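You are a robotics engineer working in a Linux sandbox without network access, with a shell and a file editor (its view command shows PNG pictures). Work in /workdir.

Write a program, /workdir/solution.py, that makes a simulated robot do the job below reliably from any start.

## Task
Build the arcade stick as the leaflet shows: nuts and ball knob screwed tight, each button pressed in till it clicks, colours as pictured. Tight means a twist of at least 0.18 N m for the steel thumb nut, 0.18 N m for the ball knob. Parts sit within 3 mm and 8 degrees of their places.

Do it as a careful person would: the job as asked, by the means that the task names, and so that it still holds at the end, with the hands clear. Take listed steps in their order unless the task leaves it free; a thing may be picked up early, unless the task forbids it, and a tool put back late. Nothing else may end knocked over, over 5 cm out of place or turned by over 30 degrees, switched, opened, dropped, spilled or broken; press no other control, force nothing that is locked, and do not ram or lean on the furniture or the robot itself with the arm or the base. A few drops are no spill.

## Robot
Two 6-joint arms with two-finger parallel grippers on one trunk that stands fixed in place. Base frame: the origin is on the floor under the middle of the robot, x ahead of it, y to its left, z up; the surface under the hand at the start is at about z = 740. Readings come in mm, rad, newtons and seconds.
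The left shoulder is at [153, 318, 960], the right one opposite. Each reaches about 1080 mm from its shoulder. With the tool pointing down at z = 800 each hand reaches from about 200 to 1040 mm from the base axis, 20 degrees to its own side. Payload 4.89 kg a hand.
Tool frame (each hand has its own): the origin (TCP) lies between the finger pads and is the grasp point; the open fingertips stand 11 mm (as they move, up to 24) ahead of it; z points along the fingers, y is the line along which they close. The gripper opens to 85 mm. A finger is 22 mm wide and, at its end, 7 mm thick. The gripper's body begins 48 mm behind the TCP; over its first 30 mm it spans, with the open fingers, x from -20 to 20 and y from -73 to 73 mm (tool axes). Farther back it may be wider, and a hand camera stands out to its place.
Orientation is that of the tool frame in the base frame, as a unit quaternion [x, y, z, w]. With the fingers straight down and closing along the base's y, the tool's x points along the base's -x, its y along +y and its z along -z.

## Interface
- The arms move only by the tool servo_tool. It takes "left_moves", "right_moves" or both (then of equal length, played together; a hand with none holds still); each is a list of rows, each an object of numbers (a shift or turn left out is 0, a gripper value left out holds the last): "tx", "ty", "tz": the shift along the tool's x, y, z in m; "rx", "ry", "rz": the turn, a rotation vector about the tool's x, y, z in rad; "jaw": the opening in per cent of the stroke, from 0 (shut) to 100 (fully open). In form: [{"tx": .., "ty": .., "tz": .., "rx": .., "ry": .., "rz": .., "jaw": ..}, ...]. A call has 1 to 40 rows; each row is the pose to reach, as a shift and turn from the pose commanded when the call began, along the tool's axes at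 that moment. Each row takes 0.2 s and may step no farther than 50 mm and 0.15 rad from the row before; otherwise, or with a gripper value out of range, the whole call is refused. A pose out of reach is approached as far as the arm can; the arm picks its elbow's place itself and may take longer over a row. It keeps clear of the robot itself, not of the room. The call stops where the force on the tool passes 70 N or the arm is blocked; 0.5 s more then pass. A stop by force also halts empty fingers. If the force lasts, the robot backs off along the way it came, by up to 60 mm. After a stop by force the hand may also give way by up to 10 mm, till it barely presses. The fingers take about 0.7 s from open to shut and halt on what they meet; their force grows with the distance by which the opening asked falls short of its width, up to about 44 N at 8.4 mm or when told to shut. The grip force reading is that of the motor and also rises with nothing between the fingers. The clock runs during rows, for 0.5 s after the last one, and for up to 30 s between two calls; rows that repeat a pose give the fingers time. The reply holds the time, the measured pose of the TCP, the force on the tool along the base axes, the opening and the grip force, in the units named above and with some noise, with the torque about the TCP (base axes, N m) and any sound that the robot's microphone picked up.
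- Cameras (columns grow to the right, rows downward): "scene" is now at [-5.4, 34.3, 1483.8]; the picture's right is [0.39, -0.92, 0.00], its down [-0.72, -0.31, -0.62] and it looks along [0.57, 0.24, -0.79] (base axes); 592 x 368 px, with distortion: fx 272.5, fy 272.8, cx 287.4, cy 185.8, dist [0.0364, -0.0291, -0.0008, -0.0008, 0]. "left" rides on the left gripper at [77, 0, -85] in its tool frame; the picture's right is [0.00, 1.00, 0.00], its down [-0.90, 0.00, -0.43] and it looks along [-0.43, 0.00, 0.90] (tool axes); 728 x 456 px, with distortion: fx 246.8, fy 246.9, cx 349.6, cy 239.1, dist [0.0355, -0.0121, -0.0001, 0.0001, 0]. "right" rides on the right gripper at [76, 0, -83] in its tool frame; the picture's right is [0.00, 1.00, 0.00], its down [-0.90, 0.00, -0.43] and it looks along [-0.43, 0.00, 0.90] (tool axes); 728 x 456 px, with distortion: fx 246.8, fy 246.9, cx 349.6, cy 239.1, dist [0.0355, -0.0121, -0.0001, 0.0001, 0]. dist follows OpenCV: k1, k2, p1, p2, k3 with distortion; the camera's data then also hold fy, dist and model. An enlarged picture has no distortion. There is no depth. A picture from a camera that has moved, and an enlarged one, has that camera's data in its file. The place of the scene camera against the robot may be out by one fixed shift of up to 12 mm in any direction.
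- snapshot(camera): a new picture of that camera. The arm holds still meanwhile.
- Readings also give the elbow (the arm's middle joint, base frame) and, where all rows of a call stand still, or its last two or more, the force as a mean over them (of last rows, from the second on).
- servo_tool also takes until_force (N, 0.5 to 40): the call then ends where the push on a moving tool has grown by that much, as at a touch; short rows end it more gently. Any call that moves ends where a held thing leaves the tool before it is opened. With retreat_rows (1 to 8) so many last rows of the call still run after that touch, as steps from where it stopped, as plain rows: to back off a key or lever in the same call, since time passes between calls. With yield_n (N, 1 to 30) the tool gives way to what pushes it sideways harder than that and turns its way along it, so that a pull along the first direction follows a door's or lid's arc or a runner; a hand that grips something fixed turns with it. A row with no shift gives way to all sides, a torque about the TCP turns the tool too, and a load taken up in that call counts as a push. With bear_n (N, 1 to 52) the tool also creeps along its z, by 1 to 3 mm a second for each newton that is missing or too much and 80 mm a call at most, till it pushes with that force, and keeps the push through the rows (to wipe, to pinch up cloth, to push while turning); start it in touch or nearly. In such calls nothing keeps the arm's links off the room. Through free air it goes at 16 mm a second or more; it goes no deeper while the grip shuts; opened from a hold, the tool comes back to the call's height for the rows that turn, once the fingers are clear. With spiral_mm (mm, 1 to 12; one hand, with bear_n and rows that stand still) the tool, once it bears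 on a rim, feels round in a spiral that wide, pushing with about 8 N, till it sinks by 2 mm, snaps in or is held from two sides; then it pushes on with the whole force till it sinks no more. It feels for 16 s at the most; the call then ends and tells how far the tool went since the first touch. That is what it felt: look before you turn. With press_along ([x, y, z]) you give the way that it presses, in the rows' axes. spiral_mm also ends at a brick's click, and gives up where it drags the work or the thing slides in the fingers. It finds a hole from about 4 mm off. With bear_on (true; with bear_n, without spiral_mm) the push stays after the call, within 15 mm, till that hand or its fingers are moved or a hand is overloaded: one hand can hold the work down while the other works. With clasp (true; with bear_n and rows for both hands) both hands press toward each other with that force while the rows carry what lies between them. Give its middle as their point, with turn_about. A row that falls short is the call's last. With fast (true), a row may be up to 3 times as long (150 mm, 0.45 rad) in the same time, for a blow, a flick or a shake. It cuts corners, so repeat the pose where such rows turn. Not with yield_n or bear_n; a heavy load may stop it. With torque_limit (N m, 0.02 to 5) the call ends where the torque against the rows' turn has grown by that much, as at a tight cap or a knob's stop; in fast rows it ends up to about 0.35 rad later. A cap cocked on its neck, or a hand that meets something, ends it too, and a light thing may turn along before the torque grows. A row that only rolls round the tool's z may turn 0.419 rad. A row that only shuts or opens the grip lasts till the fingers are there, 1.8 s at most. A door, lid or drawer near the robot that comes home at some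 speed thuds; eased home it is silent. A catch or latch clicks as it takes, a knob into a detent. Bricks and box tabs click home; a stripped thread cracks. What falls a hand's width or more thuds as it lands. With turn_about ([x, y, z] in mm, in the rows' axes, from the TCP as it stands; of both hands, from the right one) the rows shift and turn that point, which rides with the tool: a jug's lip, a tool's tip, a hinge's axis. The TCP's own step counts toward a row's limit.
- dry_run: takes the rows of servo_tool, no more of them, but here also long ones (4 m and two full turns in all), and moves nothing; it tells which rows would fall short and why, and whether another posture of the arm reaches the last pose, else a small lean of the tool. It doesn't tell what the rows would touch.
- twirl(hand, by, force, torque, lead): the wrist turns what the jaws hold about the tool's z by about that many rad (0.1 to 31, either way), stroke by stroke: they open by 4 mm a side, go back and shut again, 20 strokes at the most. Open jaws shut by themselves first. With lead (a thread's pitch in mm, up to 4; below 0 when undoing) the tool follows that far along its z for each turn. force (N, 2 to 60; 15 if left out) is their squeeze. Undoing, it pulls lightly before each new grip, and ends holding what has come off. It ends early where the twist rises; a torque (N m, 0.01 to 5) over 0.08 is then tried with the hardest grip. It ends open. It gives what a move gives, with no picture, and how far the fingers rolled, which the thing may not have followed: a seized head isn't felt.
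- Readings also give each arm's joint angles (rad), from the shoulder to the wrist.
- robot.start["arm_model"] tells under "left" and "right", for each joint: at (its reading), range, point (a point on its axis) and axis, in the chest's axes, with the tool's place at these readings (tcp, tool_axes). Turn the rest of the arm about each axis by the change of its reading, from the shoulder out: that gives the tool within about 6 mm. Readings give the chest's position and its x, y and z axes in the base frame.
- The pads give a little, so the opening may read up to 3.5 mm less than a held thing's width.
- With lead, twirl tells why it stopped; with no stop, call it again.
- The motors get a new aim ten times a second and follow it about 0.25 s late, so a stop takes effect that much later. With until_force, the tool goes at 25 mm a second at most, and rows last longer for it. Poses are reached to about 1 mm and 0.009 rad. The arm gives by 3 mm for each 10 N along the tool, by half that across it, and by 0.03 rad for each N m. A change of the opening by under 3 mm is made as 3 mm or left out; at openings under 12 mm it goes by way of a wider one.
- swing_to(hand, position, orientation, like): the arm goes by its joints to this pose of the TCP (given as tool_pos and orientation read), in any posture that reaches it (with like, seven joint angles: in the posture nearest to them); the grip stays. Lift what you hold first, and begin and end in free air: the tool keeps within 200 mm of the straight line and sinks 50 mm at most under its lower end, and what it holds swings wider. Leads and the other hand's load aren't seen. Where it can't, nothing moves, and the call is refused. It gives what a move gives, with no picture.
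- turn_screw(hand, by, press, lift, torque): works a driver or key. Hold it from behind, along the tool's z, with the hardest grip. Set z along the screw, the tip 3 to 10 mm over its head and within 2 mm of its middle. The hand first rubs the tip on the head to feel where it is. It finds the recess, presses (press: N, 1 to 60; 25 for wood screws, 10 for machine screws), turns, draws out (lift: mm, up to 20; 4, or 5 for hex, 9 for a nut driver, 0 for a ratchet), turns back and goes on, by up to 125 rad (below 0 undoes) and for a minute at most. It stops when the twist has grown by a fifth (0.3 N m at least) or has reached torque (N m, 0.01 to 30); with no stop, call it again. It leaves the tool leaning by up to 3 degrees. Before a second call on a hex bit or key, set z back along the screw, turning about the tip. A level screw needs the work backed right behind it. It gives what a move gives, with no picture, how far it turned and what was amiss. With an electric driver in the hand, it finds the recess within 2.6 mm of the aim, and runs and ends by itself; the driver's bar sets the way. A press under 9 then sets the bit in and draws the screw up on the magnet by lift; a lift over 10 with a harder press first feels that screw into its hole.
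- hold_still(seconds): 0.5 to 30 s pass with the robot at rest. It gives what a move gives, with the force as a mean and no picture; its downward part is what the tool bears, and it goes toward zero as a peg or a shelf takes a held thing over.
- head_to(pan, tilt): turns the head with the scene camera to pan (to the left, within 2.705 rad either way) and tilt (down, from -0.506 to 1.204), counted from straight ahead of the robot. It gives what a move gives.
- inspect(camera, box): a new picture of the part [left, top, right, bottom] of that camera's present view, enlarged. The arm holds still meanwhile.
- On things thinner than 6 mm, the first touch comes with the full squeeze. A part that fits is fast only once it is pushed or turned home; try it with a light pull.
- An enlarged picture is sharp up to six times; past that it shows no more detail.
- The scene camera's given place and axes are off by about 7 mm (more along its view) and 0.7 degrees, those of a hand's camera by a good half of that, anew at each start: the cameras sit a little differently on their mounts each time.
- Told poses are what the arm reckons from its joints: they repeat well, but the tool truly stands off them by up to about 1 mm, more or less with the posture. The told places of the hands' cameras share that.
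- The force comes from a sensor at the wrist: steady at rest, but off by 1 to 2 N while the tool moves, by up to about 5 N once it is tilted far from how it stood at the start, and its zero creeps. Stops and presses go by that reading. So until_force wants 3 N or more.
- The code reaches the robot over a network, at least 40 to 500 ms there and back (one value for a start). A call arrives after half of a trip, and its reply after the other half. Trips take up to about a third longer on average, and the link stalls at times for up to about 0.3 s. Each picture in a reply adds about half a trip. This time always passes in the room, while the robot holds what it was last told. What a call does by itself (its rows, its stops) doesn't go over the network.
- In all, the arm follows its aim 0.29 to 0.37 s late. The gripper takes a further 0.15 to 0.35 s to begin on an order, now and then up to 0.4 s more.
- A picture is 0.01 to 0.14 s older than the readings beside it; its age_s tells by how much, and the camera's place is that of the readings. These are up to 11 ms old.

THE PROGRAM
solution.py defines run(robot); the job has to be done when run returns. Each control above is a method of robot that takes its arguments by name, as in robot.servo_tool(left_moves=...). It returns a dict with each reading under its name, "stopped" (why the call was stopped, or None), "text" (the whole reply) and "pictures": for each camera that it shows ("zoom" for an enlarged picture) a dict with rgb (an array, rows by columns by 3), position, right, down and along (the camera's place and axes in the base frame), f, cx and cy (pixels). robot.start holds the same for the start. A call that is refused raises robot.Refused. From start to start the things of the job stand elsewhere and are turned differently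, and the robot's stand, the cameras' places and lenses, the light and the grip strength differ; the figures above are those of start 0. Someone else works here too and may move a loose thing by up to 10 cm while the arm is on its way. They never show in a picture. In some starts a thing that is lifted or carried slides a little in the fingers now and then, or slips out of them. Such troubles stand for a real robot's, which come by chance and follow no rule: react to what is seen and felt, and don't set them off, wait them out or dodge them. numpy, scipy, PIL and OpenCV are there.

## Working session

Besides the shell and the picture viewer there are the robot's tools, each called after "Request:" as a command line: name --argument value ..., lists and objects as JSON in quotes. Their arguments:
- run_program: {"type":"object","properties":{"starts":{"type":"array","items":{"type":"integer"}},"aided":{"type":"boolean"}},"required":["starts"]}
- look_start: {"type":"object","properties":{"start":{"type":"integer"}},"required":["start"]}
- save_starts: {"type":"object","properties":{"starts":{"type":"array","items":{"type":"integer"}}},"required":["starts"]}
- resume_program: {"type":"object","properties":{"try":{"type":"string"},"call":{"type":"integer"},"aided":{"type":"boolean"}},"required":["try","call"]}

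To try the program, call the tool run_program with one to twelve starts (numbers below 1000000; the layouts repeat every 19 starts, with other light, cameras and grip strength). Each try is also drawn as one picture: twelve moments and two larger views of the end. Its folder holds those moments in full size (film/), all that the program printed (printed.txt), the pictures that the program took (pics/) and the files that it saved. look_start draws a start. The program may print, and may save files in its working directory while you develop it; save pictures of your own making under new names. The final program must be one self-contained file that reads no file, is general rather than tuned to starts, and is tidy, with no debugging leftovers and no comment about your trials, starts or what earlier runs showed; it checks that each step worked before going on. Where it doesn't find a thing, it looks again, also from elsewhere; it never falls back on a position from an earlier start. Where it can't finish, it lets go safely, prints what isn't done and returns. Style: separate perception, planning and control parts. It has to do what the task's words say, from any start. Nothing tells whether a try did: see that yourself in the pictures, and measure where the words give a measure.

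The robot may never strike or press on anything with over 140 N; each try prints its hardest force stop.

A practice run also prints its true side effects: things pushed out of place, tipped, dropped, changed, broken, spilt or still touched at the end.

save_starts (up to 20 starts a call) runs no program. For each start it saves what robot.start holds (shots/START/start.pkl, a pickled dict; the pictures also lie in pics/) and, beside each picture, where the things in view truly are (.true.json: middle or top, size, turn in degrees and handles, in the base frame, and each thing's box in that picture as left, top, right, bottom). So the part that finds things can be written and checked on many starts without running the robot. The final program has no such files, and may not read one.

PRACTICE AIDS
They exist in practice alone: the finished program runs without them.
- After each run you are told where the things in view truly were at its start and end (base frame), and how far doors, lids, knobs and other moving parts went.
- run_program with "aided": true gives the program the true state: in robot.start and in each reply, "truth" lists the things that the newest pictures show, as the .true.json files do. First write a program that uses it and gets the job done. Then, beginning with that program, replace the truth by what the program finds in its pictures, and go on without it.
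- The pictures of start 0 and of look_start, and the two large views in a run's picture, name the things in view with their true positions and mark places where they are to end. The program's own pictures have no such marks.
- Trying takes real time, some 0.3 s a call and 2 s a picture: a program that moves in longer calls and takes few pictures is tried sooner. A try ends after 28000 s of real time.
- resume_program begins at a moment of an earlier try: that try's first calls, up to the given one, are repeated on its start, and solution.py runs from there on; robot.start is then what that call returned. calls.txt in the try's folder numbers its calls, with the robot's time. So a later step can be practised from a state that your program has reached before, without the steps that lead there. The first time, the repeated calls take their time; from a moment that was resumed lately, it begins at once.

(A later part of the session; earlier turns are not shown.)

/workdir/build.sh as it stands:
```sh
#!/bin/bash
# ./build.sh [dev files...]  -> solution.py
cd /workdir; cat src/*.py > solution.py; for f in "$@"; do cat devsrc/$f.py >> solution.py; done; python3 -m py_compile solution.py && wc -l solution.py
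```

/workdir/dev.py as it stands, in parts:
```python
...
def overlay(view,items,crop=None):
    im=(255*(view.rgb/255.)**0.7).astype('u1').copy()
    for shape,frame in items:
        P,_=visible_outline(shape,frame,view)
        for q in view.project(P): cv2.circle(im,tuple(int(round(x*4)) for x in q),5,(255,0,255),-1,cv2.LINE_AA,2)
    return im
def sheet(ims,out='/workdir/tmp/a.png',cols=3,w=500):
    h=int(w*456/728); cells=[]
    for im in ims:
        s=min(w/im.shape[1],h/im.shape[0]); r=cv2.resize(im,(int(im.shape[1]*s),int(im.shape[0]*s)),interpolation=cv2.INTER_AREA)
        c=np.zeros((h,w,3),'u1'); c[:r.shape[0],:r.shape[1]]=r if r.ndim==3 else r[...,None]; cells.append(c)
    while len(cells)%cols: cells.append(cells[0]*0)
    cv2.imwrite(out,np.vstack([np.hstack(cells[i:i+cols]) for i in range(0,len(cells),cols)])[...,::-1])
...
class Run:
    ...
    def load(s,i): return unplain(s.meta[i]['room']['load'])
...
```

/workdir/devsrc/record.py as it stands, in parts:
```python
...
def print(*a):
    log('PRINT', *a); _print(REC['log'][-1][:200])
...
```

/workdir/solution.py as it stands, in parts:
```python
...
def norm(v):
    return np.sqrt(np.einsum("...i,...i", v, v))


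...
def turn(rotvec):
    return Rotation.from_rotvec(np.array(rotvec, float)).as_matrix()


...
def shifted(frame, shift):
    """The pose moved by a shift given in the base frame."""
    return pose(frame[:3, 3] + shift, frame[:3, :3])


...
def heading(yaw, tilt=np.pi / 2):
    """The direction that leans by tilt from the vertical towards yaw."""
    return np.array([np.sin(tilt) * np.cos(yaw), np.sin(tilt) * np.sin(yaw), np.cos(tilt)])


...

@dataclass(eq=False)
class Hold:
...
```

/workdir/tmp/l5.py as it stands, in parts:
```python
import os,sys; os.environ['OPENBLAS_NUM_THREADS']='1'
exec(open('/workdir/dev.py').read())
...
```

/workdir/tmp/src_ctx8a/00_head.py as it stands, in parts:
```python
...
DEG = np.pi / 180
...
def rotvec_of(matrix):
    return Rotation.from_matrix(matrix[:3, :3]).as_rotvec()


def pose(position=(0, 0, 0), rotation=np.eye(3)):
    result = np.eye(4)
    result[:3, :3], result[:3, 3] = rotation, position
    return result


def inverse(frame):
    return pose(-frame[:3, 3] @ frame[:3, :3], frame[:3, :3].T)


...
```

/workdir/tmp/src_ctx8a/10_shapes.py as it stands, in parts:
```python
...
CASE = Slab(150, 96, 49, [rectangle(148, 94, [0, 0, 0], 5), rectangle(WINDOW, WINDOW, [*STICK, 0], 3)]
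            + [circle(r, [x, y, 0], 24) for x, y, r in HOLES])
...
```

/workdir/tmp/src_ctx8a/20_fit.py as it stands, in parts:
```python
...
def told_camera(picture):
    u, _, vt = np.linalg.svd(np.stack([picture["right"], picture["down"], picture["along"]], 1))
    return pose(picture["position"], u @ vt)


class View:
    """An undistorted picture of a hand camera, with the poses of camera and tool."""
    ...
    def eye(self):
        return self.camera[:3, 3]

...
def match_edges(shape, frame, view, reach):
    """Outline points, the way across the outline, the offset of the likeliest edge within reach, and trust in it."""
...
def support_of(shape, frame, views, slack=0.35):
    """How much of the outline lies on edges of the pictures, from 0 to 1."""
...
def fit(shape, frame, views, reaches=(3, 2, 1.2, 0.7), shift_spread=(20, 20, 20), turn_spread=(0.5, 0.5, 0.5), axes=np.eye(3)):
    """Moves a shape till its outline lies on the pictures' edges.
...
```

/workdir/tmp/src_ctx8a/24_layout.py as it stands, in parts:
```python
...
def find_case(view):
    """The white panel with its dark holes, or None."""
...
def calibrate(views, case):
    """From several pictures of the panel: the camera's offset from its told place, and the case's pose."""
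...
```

```bash
cd /workdir; cmp solution.py runs/023_start1030/solution.py && cmp solution.py runs/022_start1012/solution.py && echo same-file
python3 - <<'E'
import re
s=open('tmp/check22.py').read()
new='''D={1024:"523 412 781 -99;L531 504 806;D531 504 803;N576 496 813;N485 511 805;K528 504 847;B527 415 792;R532 373 793;Y487 384 789;G513 293 792;G482 426 789;Y525 332 793;R481 343 789;B468 304 788;W568 284 797;W575 324 797",
1025:"590 506 782 -177;L681 515 809;S681 515 820;D681 516 807;N679 561 813;N683 469 813;K680 515 851;B594 502 794;R515 532 792;Y513 486 792;G472 490 791;G596 548 794;Y556 534 793;R554 488 793;B473 536 791;W474 434 791",
1026:"464 453 780 12;L373 429 801;S373 429 811;D373 429 798;N364 474 804;N383 384 805;K371 429 842;B459 456 792;R542 439 796;Y536 485 796;G578 487 798;G464 410 792;Y502 430 794;R496 476 794;B583 441 798;W486 525 793",
1027:"573 375 782 23;L489 335 804;S488 335 815;D489 334 802;N471 377 807;N507 292 808;K487 335 846;B567 377 794;R652 375 797;Y639 419 796;G581 333 794;G679 429 798;Y615 359 795;R601 403 795;B693 385 798;W619 465 795",
1028:"612 394 785 -90;L607 486 810;S607 486 821;D606 486 807;N561 486 813;N653 486 813;K607 486 852;B616 398 797;R582 320 797;Y582 361 797;G622 275 797;G570 402 797;Y628 316 797;R628 357 797;B576 279 797;W678 275 797",
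1029:"569 387 782 8;L477 369 804;S477 369 815;D478 369 802;N471 414 807;N484 323 808;K476 369 846;B564 390 793;R603 408 794;Y605 362 795;G567 344 793;G684 414 797;Y643 414 796;R646 368 796;B687 368 797;W636 464 795",
1030:"561 494 785 -90;L557 587 810;S557 587 821;D557 587 807;N602 586 813;N510 586 813;K557 587 852;B565 498 797;R577 457 797;Y578 416 797;G572 375 797;G519 502 797;Y531 461 797;R532 420 797;B526 379 797;W627 458 797",
1031:"459 297 782 -97;L464 389 807;S463 388 818;D463 389 805;N509 383 814;N418 395 808;K461 389 849;B463 301 794;R470 258 794;Y465 218 794;G454 178 793;G418 310 791;Y425 268 792;R420 227 791;B409 187 791;W514 212 797",
1032:"578 400 780 164;L666 380 810;S666 380 820;D667 380 807;N653 335 813;N679 424 814;K664 380 851;B477 467 787;R515 450 789;Y554 438 791;G597 438 793;G460 424 786;Y498 406 788;R537 395 790;B580 395 792;W445 370 785",
1033:"612 394 785 -90;L607 486 810;S607 486 821;D608 485 807;N653 486 813;N561 486 813;K607 486 852;B616 398 797;R582 320 797;Y582 361 797;G622 275 797;G570 402 797;Y628 316 797;R628 357 797;B576 279 797;W678 275 797",
1034:"762 344 785 -90;L757 436 810;S757 436 821;D756 436 807;N802 436 813;N710 436 813;K757 436 852;B766 348 797;R732 270 797;Y778 266 797;G720 352 797;G772 225 797;Y732 311 797;R778 307 797;B726 229 797;W828 225 797",
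1035:"712 394 785 -90;L707 486 810;S707 486 821;D708 486 807;N661 486 813;N753 486 813;K707 486 852;B716 398 797;R682 320 797;Y682 361 797;G722 275 797;G670 402 797;Y728 316 797;R728 357 797;B676 279 797;W778 357 797"}
'''
a=s.index('D={'); b=s.index('K=dict')
open('tmp/check23.py','w').write(s[:a]+new+s[b:])
E
python3 tmp/check23.py
python3 - <<'E'
import cv2,glob,numpy as np
B=[]
for s in range(1024,1036):
    f=sorted(glob.glob(f'runs/023_start{s}/film/*.png'))[-1]; im=cv2.imread(f)[20:290,60:480].copy(); cv2.putText(im,str(s),(5,20),0,0.7,(0,255,255),2); B.append(im)
cv2.imwrite('tmp/b.png',np.vstack([np.hstack(B[i:i+3]) for i in range(0,12,3)]))
z=sorted(glob.glob('runs/023_start1030/pics/*_zoom.png'),key=lambda p:int(p.split('/')[-1].split('_')[0]))[:21]
A=[]
for p in z:
    a=cv2.resize(cv2.imread(p),(300,188),interpolation=cv2.INTER_AREA); cv2.putText(a,p.split('/')[-1][:3],(5,18),0,0.6,(0,255,255),2); A.append(a)
while len(A)%5: A.append(A[0]*0)
cv2.imwrite('tmp/a.png',np.vstack([np.hstack(A[i:i+5]) for i in range(0,len(A),5)]))
E
cat src/24_layout.py; grep -n "def calibrate" -A32 solution.py; grep -n "class Plain" -A28 dev.py
```

```text
same-file
1024 n 15 worst 1.1 mm (K) case tilt 4.8
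1025 n 15 worst 1.0 mm (D) case tilt 1.5
1026 n 15 worst 0.9 mm (K) case tilt 2.8
1027 n 15 worst 1.1 mm (D) case tilt 1.9
1028 n 15 worst 0.9 mm (D) case tilt 0.0
1029 n 15 worst 1.0 mm (G) case tilt 1.6
1030 n 15 worst 1.0 mm (D) case tilt 0.3
1031 n 15 worst 1.0 mm (S) case tilt 3.5
1032 n 15 worst 0.9 mm (N) case tilt 3.0
1033 n 15 worst 1.3 mm (D) case tilt 0.0
1034 n 15 worst 0.6 mm (N) case tilt 0.0
1035 n 15 worst 0.9 mm (D) case tilt 0.0
# ======================================================================================================================
# Perception: the board, the case, and the camera's place on the hand
# ======================================================================================================================

PLAN_CELL = 4


def plan_view(view, z):
    """The picture as seen from straight above on a level plane: the plane's points, their colours, and which of them show."""
    x, y = np.meshgrid(np.arange(100, 1200, PLAN_CELL), np.arange(-400, 1150, PLAN_CELL), indexing="ij")
    points = np.stack([x, y, np.full(x.shape, z)], -1).astype(float)
    pixels = view.project(points).astype(np.float32)
    image = cv2.GaussianBlur(view.rgb.astype(np.float32), (0, 0), 0.3 * PLAN_CELL * view.f / (view.eye[2] - z) + 0.3)
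    colours = cv2.remap(image, pixels[..., 0], pixels[..., 1], cv2.INTER_LINEAR, borderMode=cv2.BORDER_REPLICATE)
    return points, colours + 4, view.shows(points.reshape(-1, 3)).reshape(x.shape)


def match_pattern(points, signs, inside, reach, yaws, band):
    """Finds the level pose of a flat pattern in a plan view of signs: above 0 inside it, below 0 outside. Gives the pose and its merit from 0 to 1."""
    half = int((reach + band) / PLAN_CELL)
    signs = np.pad(signs, half).astype(np.float32)
    ticks = np.arange(-half, half + 1) * PLAN_CELL
    grid = np.stack(np.meshgrid(ticks, ticks, [0.0], indexing="ij"), -1)[:, :, 0]
    best = (-1.0, None)
    for yaw in yaws:
        depth = inside(grid @ turn(UP * yaw))
        template = (np.tanh(depth / PLAN_CELL) * (abs(depth) < band)).astype(np.float32)
        halves = [template * (side * (grid @ heading(yaw)) > 0) for side in (-1, 1)]
        merits = [cv2.matchTemplate(signs, part, cv2.TM_CCORR) / abs(part).sum() for part in halves]
        merit = 0.5 * np.min(merits, 0) + 0.5 * np.mean(merits, 0)
        index = np.unravel_index(merit.argmax(), merit.shape)
        if merit[index] > best[0]:
            best = (float(merit[index]), level(points[index], yaw))
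    return best[::-1]


def inside_panel(points):
    flat = points[..., :2]
    holes = [norm(flat - (x, y)) - r for x, y, r in HOLES]
    return np.min([-box_distance(flat, *CASE.box[:, :2]) - 2, box_distance(flat - STICK, -WINDOW, WINDOW)] + holes, 0)


def inside_open_mat(points):
    return np.minimum(-box_distance(points[..., :2], *MAT), box_distance(points[..., :2], *BOARD.box[:, :2]))


def find_case(view):
    """The white panel with its dark holes, or None."""
    points, colours, shown = plan_view(view, BOARD_Z + CASE.height - 3)
    light, window = np.log(colours.min(-1)) * shown, (9, 9)
    surround = cv2.blur(light, window) / np.maximum(cv2.blur(shown.astype(np.float32), window), 1e-3)
    frame, merit = match_pattern(points, np.tanh((light - surround) / 0.16) * shown, inside_panel, CASE.radius, np.arange(0, 360, 4) * DEG, 12)
    return fit(CASE, frame, [view], (14, 10, 7, 4, 3), (10, 10, 4), (0.04, 0.04, 0.1)) if merit > 0.35 else None


def find_board(view, case):
    """The grey board in the middle of the blue mat, or None. The white panel tells the colour of the light."""
    blueness = lambda rgb: np.log(rgb[..., 2] / rgb[..., 0])
    points, colours, shown = plan_view(view, case[2, 3])
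    white = np.median(blueness(colours)[shown & (inside_panel(apply(inverse(case), points)) > 6)])
    points, colours, shown = plan_view(view, BOARD_Z - 6)
    signs = np.tanh((blueness(colours) - white - 0.19) / 0.06) * shown
    frame, merit = match_pattern(points, signs, inside_open_mat, norm(MAT).max(), np.arange(-6, 6.1, 1) * DEG, 30)
    return shifted(frame, 6 * UP) if merit > 0.2 else None


def calibrate(views, case):
    """From several pictures of the panel: the camera's offset from its told place, and the case's pose."""
    sightings = []
    for view in views:
        frame = fit(CASE, case, [view], (9, 6, 4, 2.5, 1.5, 1, 0.7), (10, 10, 10), (0.1, 0.1, 0.1))
        points, _, offset, trust = match_edges(CASE, frame, view, 1.0)
        points = points[(trust > 0.5) & (abs(offset) < 0.4)]
        if len(points) > 120:
            sightings.append((view, apply(inverse(frame), points), (view.project(points) - view.centre) / view.f))
    if len(sightings) < 4:
        raise Trouble("the panel was not seen well enough")

    def unpack(x):
        return pose(x[:3], turn(x[3:6] / 200)), case @ pose(x[6:9], turn(x[9:] / 200))

    def misses(x):
        fix, frame = unpack(x)
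        local = [apply(inverse(view.told @ fix) @ frame, points) for view, points, _ in sightings]
        return np.concatenate([(p[:, :2] - seen * p[:, 2:]).ravel() for p, (_, _, seen) in zip(local, sightings)] + [0.2 * x[:6]])

    result = least_squares(misses, np.zeros(12), loss="soft_l1", f_scale=0.5)
    if np.median(abs(result.fun)) > 0.6:
        raise Trouble("the pictures of the panel do not agree")
    return unpack(result.x)


def find_leaflet(views, expected):
    """The pose of the foot of the leaflet, which leans behind the board, or None."""
    sheets = [fit(SHEET, expected @ pose(EY * y) @ SHEET_ON_FOOT, views, (14, 9, 6, 4, 2.5), (15, 15, 0.05), (1e-3, 1e-3, 0.05))
              for y in range(-105, 106, 15)]
    best = max(sheets, key=lambda sheet: sum(support_of(SHEET, sheet, [view], 0.7) * len(visible_outline(SHEET, sheet, view)[0]) for view in views))
    return best @ inverse(SHEET_ON_FOOT) if support_of(SHEET, best, views, 0.7) > 0.55 else None


def refine_board(views, board):
    board = fit(BOARD, board, views, (20, 12, 7, 4, 2.5, 1.5), (20, 20, 0.05), (1e-3, 1e-3, 0.03))
    if support_of(BOARD, board, views, 1.0) < 0.4:
        raise Trouble("the board's edges are not where they seemed to be")
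    return board


641:def calibrate(views, case):
642-    """From several pictures of the panel: the camera's offset from its told place, and the case's pose."""
643-    sightings = []
644-    for view in views:
645-        frame = fit(CASE, case, [view], (9, 6, 4, 2.5, 1.5, 1, 0.7), (10, 10, 10), (0.1, 0.1, 0.1))
646-        points, _, offset, trust = match_edges(CASE, frame, view, 1.0)
647-        points = points[(trust > 0.5) & (abs(offset) < 0.4)]
648-        if len(points) > 120:
649-            sightings.append((view, apply(inverse(frame), points), (view.project(points) - view.centre) / view.f))
650-    if len(sightings) < 4:
651-        raise Trouble("the panel was not seen well enough")
652-
653-    def unpack(x):
654-        return pose(x[:3], turn(x[3:6] / 200)), case @ pose(x[6:9], turn(x[9:] / 200))
655-
656-    def misses(x):
657-        fix, frame = unpack(x)
658-        local = [apply(inverse(view.told @ fix) @ frame, points) for view, points, _ in sightings]
659-        return np.concatenate([(p[:, :2] - seen * p[:, 2:]).ravel() for p, (_, _, seen) in zip(local, sightings)] + [0.2 * x[:6]])
660-
661-    result = least_squares(misses, np.zeros(12), loss="soft_l1", f_scale=0.5)
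662-    if np.median(abs(result.fun)) > 0.6:
663-        raise Trouble("the pictures of the panel do not agree")
664-    return unpack(result.x)
665-
666-
667-def find_leaflet(views, expected):
668-    """The pose of the foot of the leaflet, which leans behind the board, or None."""
669-    sheets = [fit(SHEET, expected @ pose(EY * y) @ SHEET_ON_FOOT, views, (14, 9, 6, 4, 2.5), (15, 15, 0.05), (1e-3, 1e-3, 0.05))
670-              for y in range(-105, 106, 15)]
671-    best = max(sheets, key=lambda sheet: sum(support_of(SHEET, sheet, [view], 0.7) * len(visible_outline(SHEET, sheet, view)[0]) for view in views))
672-    return best @ inverse(SHEET_ON_FOOT) if support_of(SHEET, best, views, 0.7) > 0.55 else None
673-
55:class Plain:
56-    """an unrecorded run: views from pics/, calibration redone"""
57-    def __init__(s,name):
58-        s.name=name; s.start=pickle.load(open(f'/workdir/shots/{name.split("start")[1]}/start.pkl','rb'))
59-        s.files=sorted(glob.glob(f'/workdir/runs/{name}/pics/*_zoom.png'),key=lambda f:int(f.split('/')[-1].split('_')[0]))
60-        s.calls=[int(l.split()[0]) for l in open(f'/workdir/runs/{name}/calls.txt') if 'inspect' in l]
61-        tool=pose(s.start['left_tool_pos'],Rotation.from_quat(s.start['left_orientation']).as_matrix())
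62-        s.mount,s.fix=inverse(tool)@told_camera(s.start['pictures']['left']),np.eye(4); s.case=None
63-        v0=s.view(0); case=find_case(v0); board=find_board(v0,case)
64-        s.fix,s.case=calibrate([s.view(i) for i in range(1,7)],case)
65-        s.room=Room(board,s.case); V=[s.view(i) for i in range(7)]
66-        s.room.board=refine_board(V,board); s.room.leaflet=s.room.board@pose(Room.LEAFLET_FOOT)
67-        l=find_leaflet([V[0],s.view(7)],s.room.leaflet)
68-        if l is not None: s.room.leaflet,s.room.leaflet_doubt=l,np.array([2.,2.])
69-        s.kin=Kinematics(s.start['arm_model']['left'],np.array(s.start['chest position']))
70-    def view(s,i,opening=60):
71-        p=json.load(open(s.files[i][:-3]+'json')); p['rgb']=cv2.imread(s.files[i])[...,::-1].copy()
72-        v=View(p,s.mount,s.fix,opening)
73-        if hasattr(s,'room'): v.screens=[s.room.screen()]
74-        return v
```

View /workdir/tmp/b.png

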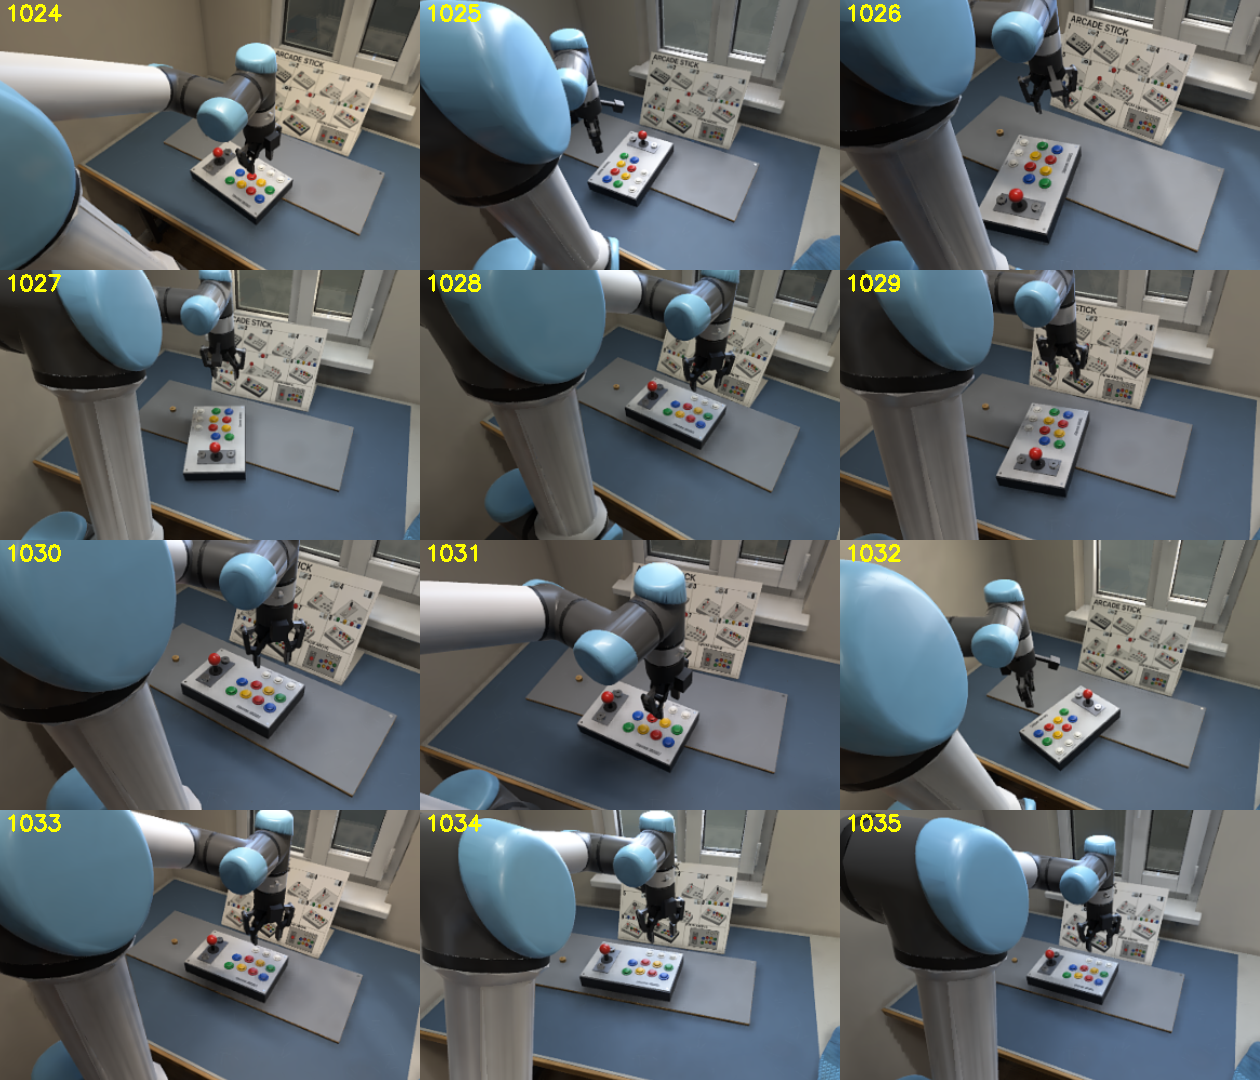

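View /workdir/tmp/a.png

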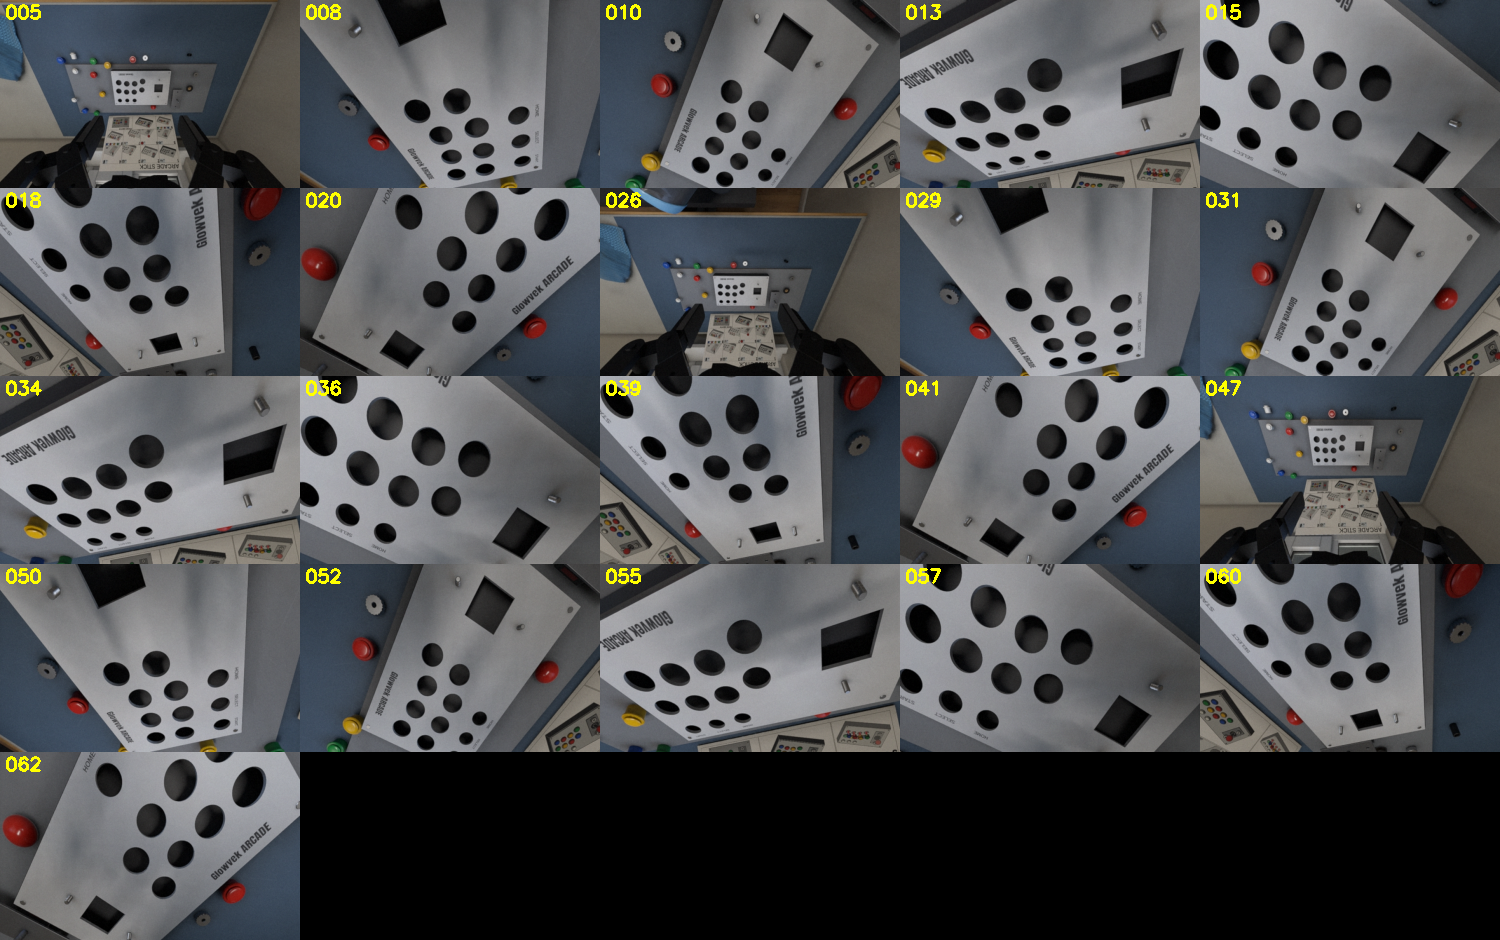

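Request:
save_starts --starts '[1030]'

```text
shots/1030: start.pkl, pics/000_scene.true.json, pics/000_right.true.json, pics/000_left.true.json
```

```bash
cd /workdir && sed -n 95,170p src/20_fit.py; sed -n 1,30p dev.py | cut -c1-220
```

```text
    def edge_profiles(self, points, tangents, offsets, blur):
        """For each point of an outline: the way across it, and the strength of like-running edges at offsets that way."""
        across = unit(np.cross(tangents, points - self.eye))
        pixels = self.project(points[:, None] + across[:, None] * offsets[:, None]).astype(np.float32)
        tensor, grain = self.tensor(blur)
        j = cv2.remap(tensor, pixels[..., 0], pixels[..., 1], cv2.INTER_LINEAR)
        way = unit(self.project(points + 0.1 * tangents) - self.project(points))
        c, s = way[:, :1], way[:, 1:]
        lengthwise = np.maximum(j[..., 0] * c * c + 2 * j[..., 1] * c * s + j[..., 2] * s * s, 0)
        crosswise = np.maximum(j[..., 0] + j[..., 2] - lengthwise, 0)
        return across, np.maximum(np.sqrt(crosswise) - 1.3 * np.sqrt(lengthwise), 0) / (1.5 * grain + 0.04)


def whole_outline(shape, frame, view):
    points, tangents = shape.outline(apply(inverse(frame), view.eye))
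    return apply(frame, points), tangents @ frame[:3, :3].T


def visible_outline(shape, frame, view):
    points, tangents = whole_outline(shape, frame, view)
    seen = view.shows(points)
    return points[seen], tangents[seen]


def match_edges(shape, frame, view, reach):
    """Outline points, the way across the outline, the offset of the likeliest edge within reach, and trust in it."""
    points, tangents = visible_outline(shape, frame, view)
    if len(points) < 4:
        return np.zeros((0, 3)), np.zeros((0, 3)), np.zeros(0), np.zeros(0)
    pixel = view.pixel_size(points.mean(0))
    reach = max(reach, 2 * pixel)
    offsets = np.linspace(-reach, reach, 21)
    across, strength = view.edge_profiles(points, tangents, offsets, max(reach / 7, 0.16) / pixel)
    before, middle, after = strength[:, :-2], strength[:, 1:-1], strength[:, 2:]
    merit = ((middle >= before) & (middle > after)) * middle / (middle + 2) * np.exp(-(offsets[1:-1] / reach) ** 2 * 1.5)
    rows, best = np.arange(len(points)), merit.argmax(1)
    a, b, c = before[rows, best], middle[rows, best], after[rows, best]
    offset = offsets[best + 1] + (offsets[1] - offsets[0]) * np.clip(0.5 * (a - c) / (a - 2 * b + c - 1e-9), -0.5, 0.5)
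    return points, across, offset, (merit[rows, best] > 0) * b * b / (b * b + 1)


def support_of(shape, frame, views, slack=0.35):
    """How much of the outline lies on edges of the pictures, from 0 to 1."""
    scores = []
    for view in views:
        points, _, offset, trust = match_edges(shape, frame, view, 2.5 * slack)
        if len(points):
            scores.append(trust * np.exp(-0.5 * (offset / max(slack, 0.8 * view.pixel_size(points.mean(0)))) ** 2))
    return float(np.concatenate(scores).mean()) if scores else 0.0


def fit(shape, frame, views, reaches=(3, 2, 1.2, 0.7), shift_spread=(20, 20, 20), turn_spread=(0.5, 0.5, 0.5), axes=np.eye(3)):
    """Moves a shape till its outline lies on the pictures' edges.

    The spreads tell how far, along and about the given axes, the shape may be from its first pose.
    """
    first, centre = frame, apply(frame, shape.middle)
    stiffness = np.zeros((6, 6))
    stiffness[:3, :3] = axes @ np.diag(1 / np.square(shift_spread)) @ axes.T
    stiffness[3:, 3:] = axes @ np.diag(1 / np.square(turn_spread)) @ axes.T
    for reach in reaches:
        for _ in range(2):
            points, across, offset, trust = (np.concatenate(c) for c in zip(*[match_edges(shape, frame, v, reach) for v in views]))
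            if len(points) < 10:
                return frame
            middle = apply(frame, shape.middle)
            slope = np.hstack([across, np.cross(points - middle, across)])
            drift = np.concatenate([middle - centre, rotvec_of(frame @ inverse(first))])
            step = np.zeros(6)
            for tolerance in (0.6, 0.35, 0.25):
                weight = trust / (1 + ((offset - slope @ step) / (tolerance * reach)) ** 2) ** 2 / (0.6 * reach) ** 2
                step = np.linalg.solve(slope.T * weight @ slope + stiffness, slope.T @ (weight * offset) - stiffness @ drift)
            frame = shifted(turned_about(frame, step[3:], middle), step[:3])
    return frame


import glob,pickle,sys,time
import numpy as np
np.set_printoptions(precision=2,suppress=True,linewidth=170)
for _f in sorted(glob.glob('/workdir/src/*.py')): exec(compile(open(_f).read(),_f,'exec'))
def overlay(view,items,crop=None):
    im=(255*(view.rgb/255.)**0.7).astype('u1').copy()
    for shape,frame in items:
        P,_=visible_outline(shape,frame,view)
        for q in view.project(P): cv2.circle(im,tuple(int(round(x*4)) for x in q),5,(255,0,255),-1,cv2.LINE_AA,2)
    return im
def sheet(ims,out='/workdir/tmp/a.png',cols=3,w=500):
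    h=int(w*456/728); cells=[]
    for im in ims:
        s=min(w/im.shape[1],h/im.shape[0]); r=cv2.resize(im,(int(im.shape[1]*s),int(im.shape[0]*s)),interpolation=cv2.INTER_AREA)
        c=np.zeros((h,w,3),'u1'); c[:r.shape[0],:r.shape[1]]=r if r.ndim==3 else r[...,None]; cells.append(c)
    while len(cells)%cols: cells.append(cells[0]*0)
    cv2.imwrite(out,np.vstack([np.hstack(cells[i:i+cols]) for i in range(0,len(cells),cols)])[...,::-1])
def label(im,text,at=(4,20),s=0.6):
    cv2.putText(im,text,(int(at[0]),int(at[1])),0,s,(0,0,0),3); cv2.putText(im,text,(int(at[0]),int(at[1])),0,s,(255,255,0),1); return im
def undistorted(p):
    K=np.array([[p['f'],0,p['cx']],[0,p['fy'],p['cy']],[0,0,1]]); q=dict(p); q['rgb']=cv2.undistort(p['rgb'],K,np.array(p['dist'])); return q
KN={'lever unit':LEVER,'shaft sleeve':SLEEVE,'dust washer':WASHER,'steel thumb nut':NUT,'ball knob':BALL,'small white button':WHITE,'blue arcade button':BLUE,'red arcade button':RED,'yellow arcade button':YELLOW,'green a
KN.update({k.name:k for k in KINDS})
KN['something']=UNKNOWN; KN['washer stand']=STAND
def unplain(t): return t and Thing(KN[t[0]],t[1],t[2],0,t[3] if len(t)>3 else 0)
class Run:
    def __init__(s,name):
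        s.name=name; s.rec=pickle.load(open(f'/workdir/runs/{name}/rec.pkl','rb')); s.meta=s.rec['views']
        s.files=sorted(glob.glob(f'/workdir/runs/{name}/pics/*_zoom.png'),key=lambda f:int(f.split('/')[-1].split('_')[0]))[-len(s.meta):]
    def view(s,i,final=False):
```

```bash
cd /workdir && cat > tmp/c1.py <<'E'
import sys,json; sys.path.insert(0,'/workdir')
from dev import *
st=pickle.load(open('shots/1030/start.pkl','rb'))
tool=pose(st['left_tool_pos'],Rotation.from_quat(st['left_orientation']).as_matrix()); mount=inverse(tool)@told_camera(st['pictures']['left'])
files=sorted(glob.glob('runs/023_start1030/pics/*_zoom.png'),key=lambda f:int(f.split('/')[-1].split('_')[0]))
def view(i,o=60):
    p=json.load(open(files[i][:-3]+'json')); p['rgb']=cv2.imread(files[i])[...,::-1].copy(); return View(p,mount,np.eye(4),o)
ims=[]
for r in (0,7,14):
    v0=view(r,85); case=find_case(v0); print('round',r,'case',case[:3,3],'rot',rotvec_of(case)/DEG,'support %.2f'%support_of(CASE,case,[v0],1))
    for i in range(r+1,r+7):
        v=view(i); f=fit(CASE,case,[v],(9,6,4,2.5,1.5,1,.7),(10,10,10),(.1,.1,.1))
        P,_,off,tr=match_edges(CASE,f,v,1.0); print('   ',len(P),((tr>.5)&(abs(off)<.4)).sum(),f[:3,3],rotvec_of(f)/DEG)
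        if r==0 and i<4: ims.append(overlay(v,[(CASE,case)]))
    ims.append(overlay(v0,[(CASE,case)])[100:330,200:560])
print(calibrate([view(i) for i in range(15,21)],case))
sheet(ims,cols=3,w=480)
E
python3 tmp/c1.py
```

```text
round 0 case [552.37 491.92 804.59] rot [  0.06  -1.13 -89.94] support 0.73
    414 110 [561.21 486.53 802.48] [  0.48   0.19 -89.95]
    423 285 [555.85 498.04 804.85] [  0.35   0.01 -89.92]
    440 392 [554.47 494.47 801.41] [ -0.33   0.33 -90.01]
    364 322 [557.88 489.95 804.91] [ -0.43   0.03 -89.89]
    407 117 [551.73 481.48 813.03] [ -2.71  -2.   -89.27]
    366 49 [549.76 491.56 804.35] [  0.76  -1.38 -90.3 ]
round 7 case [551.7  492.02 803.86] rot [ -0.03  -1.21 -90.23] support 0.72
    422 70 [558.27 483.14 803.56] [  4.66   0.02 -91.78]
    420 287 [556.17 497.74 804.89] [  0.32  -0.13 -89.93]
    439 382 [554.39 494.5  801.33] [ -0.33   0.33 -90.01]
    361 321 [557.9  490.04 804.91] [ -0.31  -0.01 -89.89]
    407 120 [551.91 481.46 812.9 ] [ -2.7   -2.06 -89.27]
    374 54 [550.02 493.36 800.12] [  1.76  -0.91 -90.43]
round 14 case [553.04 490.84 805.37] rot [  0.04   0.54 -89.83] support 0.78
    413 112 [560.95 486.34 802.43] [  0.26   0.36 -89.96]
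    425 281 [555.88 497.87 805.06] [  0.31  -0.   -89.92]
    439 392 [554.35 494.48 801.28] [ -0.34   0.33 -90.01]
    365 329 [557.93 490.14 804.92] [ -0.41   0.01 -89.9 ]
    423 371 [560.86 487.72 802.09] [ -0.27  -0.39 -89.99]
    368 47 [548.68 491.85 803.7 ] [  0.29  -0.48 -89.34]
(array([[ 1.  , -0.  ,  0.  ,  1.85],
       [ 0.  ,  1.  ,  0.01,  1.43],
       [-0.  , -0.01,  1.  ,  5.16],
       [ 0.  ,  0.  ,  0.  ,  1.  ]]), array([[  0.  ,   1.  ,  -0.  , 560.81],
       [ -1.  ,   0.  ,  -0.  , 494.55],
       [ -0.  ,   0.  ,   1.  , 801.06],
       [  0.  ,   0.  ,   0.  ,   1.  ]]))
```

View /workdir/tmp/a.png

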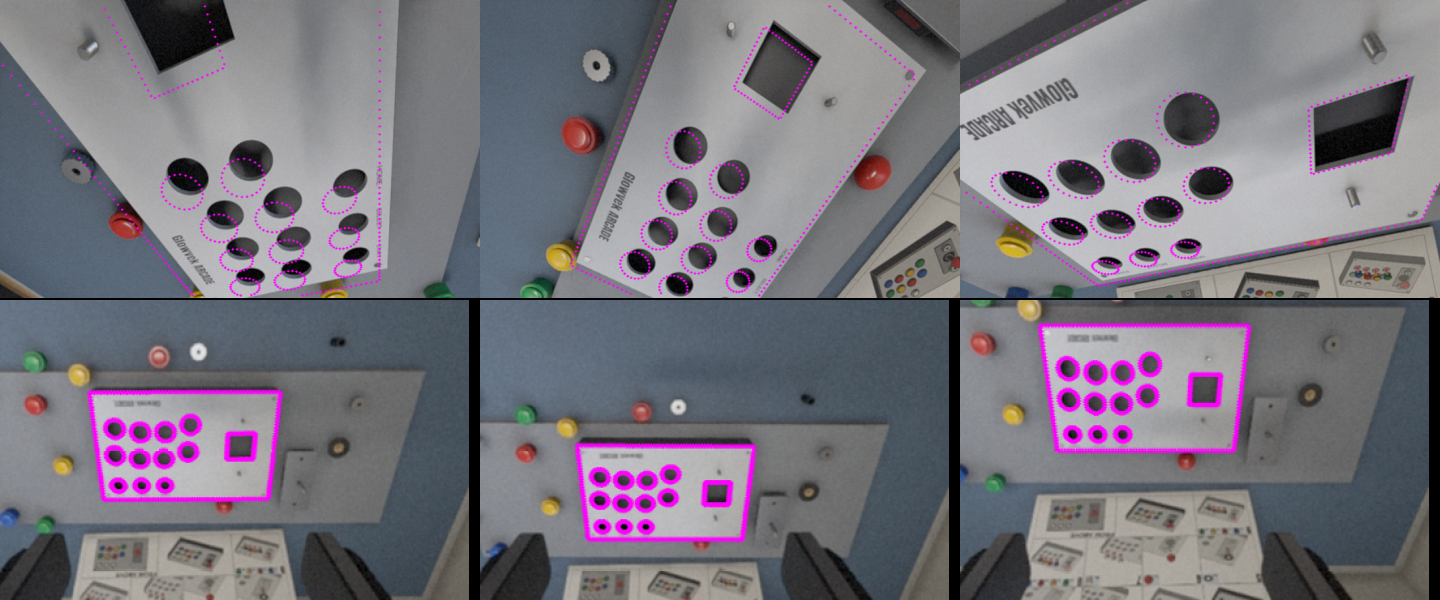

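```bash
cd /workdir && python3 - <<'E'
import sys; sys.path.insert(0,'tmp')
p='src/24_layout.py'; s=open(p).read()
old="""        frame = fit(CASE, case, [view], (9, 6, 4, 2.5, 1.5, 1, 0.7), (10, 10, 10), (0.1, 0.1, 0.1))
        points, _, offset, trust = match_edges(CASE, frame, view, 1.0)
"""
new="""        guesses = [case] + [shifted(case, far * heading(yaw * DEG)) for far, step in ((10, 60), (20, 30)) for yaw in range(0, 360, step)]
        frames = [fit(CASE, guess, [view], (9, 6, 4, 2.5, 1.5, 1, 0.7), (10, 10, 10), (0.1, 0.1, 0.1)) for guess in guesses]
        frame = max(frames, key=lambda frame: support_of(CASE, frame, [view]))
        points, _, offset, trust = match_edges(CASE, frame, view, 1.0)
"""
assert s.count(old)==1; open(p,'w').write(s.replace(old,new))
E
cat > tmp/c2.py <<'E'
import os,sys,json; os.environ['OPENBLAS_NUM_THREADS']='1'; sys.path.insert(0,'/workdir')
from dev import *
cv2.setNumThreads(1)
from multiprocessing import Pool
old={}; exec(open('runs/023_start1030/solution.py').read().replace('@dataclass','@dataclass'),sys.modules.setdefault('old',type(sys)('old')).__dict__); OLD=sys.modules['old']
st=pickle.load(open('shots/1030/start.pkl','rb'))
tool=pose(st['left_tool_pos'],Rotation.from_quat(st['left_orientation']).as_matrix()); mount=inverse(tool)@told_camera(st['pictures']['left'])
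def job(d):
    files=sorted(glob.glob(d+'/pics/*_zoom.png'),key=lambda f:int(f.split('/')[-1].split('_')[0]))[:7]
    rng=np.random.default_rng(int(d[-4:])); out=[]; ref=None
    for k in (0,1,1):
        delta=pose(k*rng.normal(0,3,3),turn(k*rng.normal(0,0.35,3)*DEG))
        def view(i,o=60):
            p=json.load(open(files[i][:-3]+'json')); p['rgb']=cv2.imread(files[i])[...,::-1].copy()
            c=told_camera(p)@delta; p.update(position=c[:3,3],right=c[:3,0],down=c[:3,1],along=c[:3,2]); return View(p,mount,np.eye(4),o)
        case=find_case(view(0,85)); V=[view(i) for i in range(1,7)]; row=[]
        for f in (calibrate,OLD.calibrate):
            t=time.process_time()
            try: fix,c=f(V,case); fix=delta@fix; ref=(fix,c) if ref is None else ref; row+=[max(norm(fix[:3,3]-ref[0][:3,3]),norm(c[:3,3]-ref[1][:3,3]))]
            except Exception as e: row+=[np.nan]
            row+=[time.process_time()-t]
        out.append([k,norm(ref[0][:3,3]) if ref else np.nan]+row)
    return out
with Pool(2) as p: R=np.array(p.map(job,sorted(glob.glob('runs/017_*')+glob.glob('runs/02[23]_*')),1)).reshape(-1,6)
print('true camera offsets mm',np.sort(R[R[:,0]==0,1]).round(1))
for k in (0,1):
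    r=R[R[:,0]==k]; print('extra error' if k else 'as run',len(r),'new: fails',np.isnan(r[:,2]).sum(),'worst %.2f mm, %.1f s'%(np.nanmax(r[:,2]),r[:,3].mean()),'| old: fails',np.isnan(r[:,4]).sum(),'worst %.2f mm'%np.nanmax(r[:,4]))
E
time python3 tmp/c2.py
```

```text
true camera offsets mm [ 0.9  1.3  2.2  2.3  2.7  2.8  2.9  3.   3.2  3.2  3.4  3.5  3.8  3.8  4.   4.2  4.6  4.7  4.7  5.   5.2  5.2  5.5  5.9  6.1  6.1  6.2  6.7  6.7  7.   7.2  7.9  9.7
 10.2 10.2 19.2]
as run 36 new: fails 0 worst 0.00 mm, 3.4 s | old: fails 1 worst 1.89 mm
extra error 72 new: fails 0 worst 0.32 mm, 3.4 s | old: fails 13 worst 11.43 mm
real	4m6.167s
user	7m46.753s
sys	0m4.817s
```

```bash
cd /workdir
cat > tmp/c3.py <<'E'
import os,sys,json; os.environ['OPENBLAS_NUM_THREADS']='1'; sys.path.insert(0,'/workdir')
from dev import *
cv2.setNumThreads(1)
from multiprocessing import Pool
st=pickle.load(open('shots/1030/start.pkl','rb'))
tool=pose(st['left_tool_pos'],Rotation.from_quat(st['left_orientation']).as_matrix()); mount=inverse(tool)@told_camera(st['pictures']['left'])
def job(d):
    files=sorted(glob.glob(d+'/pics/*_zoom.png'),key=lambda f:int(f.split('/')[-1].split('_')[0]))[:7]
    def view(i,o=60):
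        p=json.load(open(files[i][:-3]+'json')); p['rgb']=cv2.imread(files[i])[...,::-1].copy(); return View(p,mount,np.eye(4),o)
    case=find_case(view(0,85)); V=[view(i) for i in range(1,7)]; fix,c=calibrate(V,case)
    for v in V: v.camera=v.told@fix
    return norm(fix[:3,3]),d[5:],fix[:3,3],rotvec_of(fix)/DEG,c[:3,3],np.array([support_of(CASE,c,[v],0.7) for v in V])
with Pool(2) as p: R=p.map(job,sorted(glob.glob('runs/017_*')+glob.glob('runs/02[23]_*')),1)
for r in sorted(R,key=lambda r:-r[0])[:5]: print('%.1f'%r[0],*r[1:])
print('lowest support',min((r[5].min(),r[1]) for r in R))
E
python3 tmp/c3.py
```

```text
19.2 022_start1016 [ 2.35 -7.8  17.41] [-0.35  0.14  0.33] [710.28 394.43 800.75] [0.96 0.92 0.97 0.94 0.93 0.9 ]
10.2 017_start1004 [  0.26  -1.13 -10.16] [ 0.01 -0.12 -0.05] [651.92 337.56 797.72] [0.94 0.86 0.92 0.95 0.91 0.91]
10.2 023_start1026 [-1.73 -7.06 -7.09] [-0.64  0.33  0.09] [463.28 452.44 796.4 ] [0.97 0.95 0.97 0.97 0.96 0.95]
9.7 017_start1001 [-1.31  0.99 -9.56] [-0.05  0.11 -0.23] [711.1  343.76 801.41] [0.95 0.9  0.96 0.94 0.94 0.89]
7.9 023_start1024 [ 0.82 -1.34  7.73] [0.26 0.15 0.11] [523.13 412.   797.05] [0.95 0.92 0.97 0.96 0.94 0.95]
lowest support (np.float64(0.7244900194942445), '022_start1013')
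```

```bash
cd /workdir && ./build.sh && cp -r src tmp/src_ctx8b && diff runs/023_start1030/solution.py solution.py
```

```text
2166 solution.py
645c645,647
<         frame = fit(CASE, case, [view], (9, 6, 4, 2.5, 1.5, 1, 0.7), (10, 10, 10), (0.1, 0.1, 0.1))
---
>         guesses = [case] + [shifted(case, far * heading(yaw * DEG)) for far, step in ((10, 60), (20, 30)) for yaw in range(0, 360, step)]
>         frames = [fit(CASE, guess, [view], (9, 6, 4, 2.5, 1.5, 1, 0.7), (10, 10, 10), (0.1, 0.1, 0.1)) for guess in guesses]
>         frame = max(frames, key=lambda frame: support_of(CASE, frame, [view]))
```

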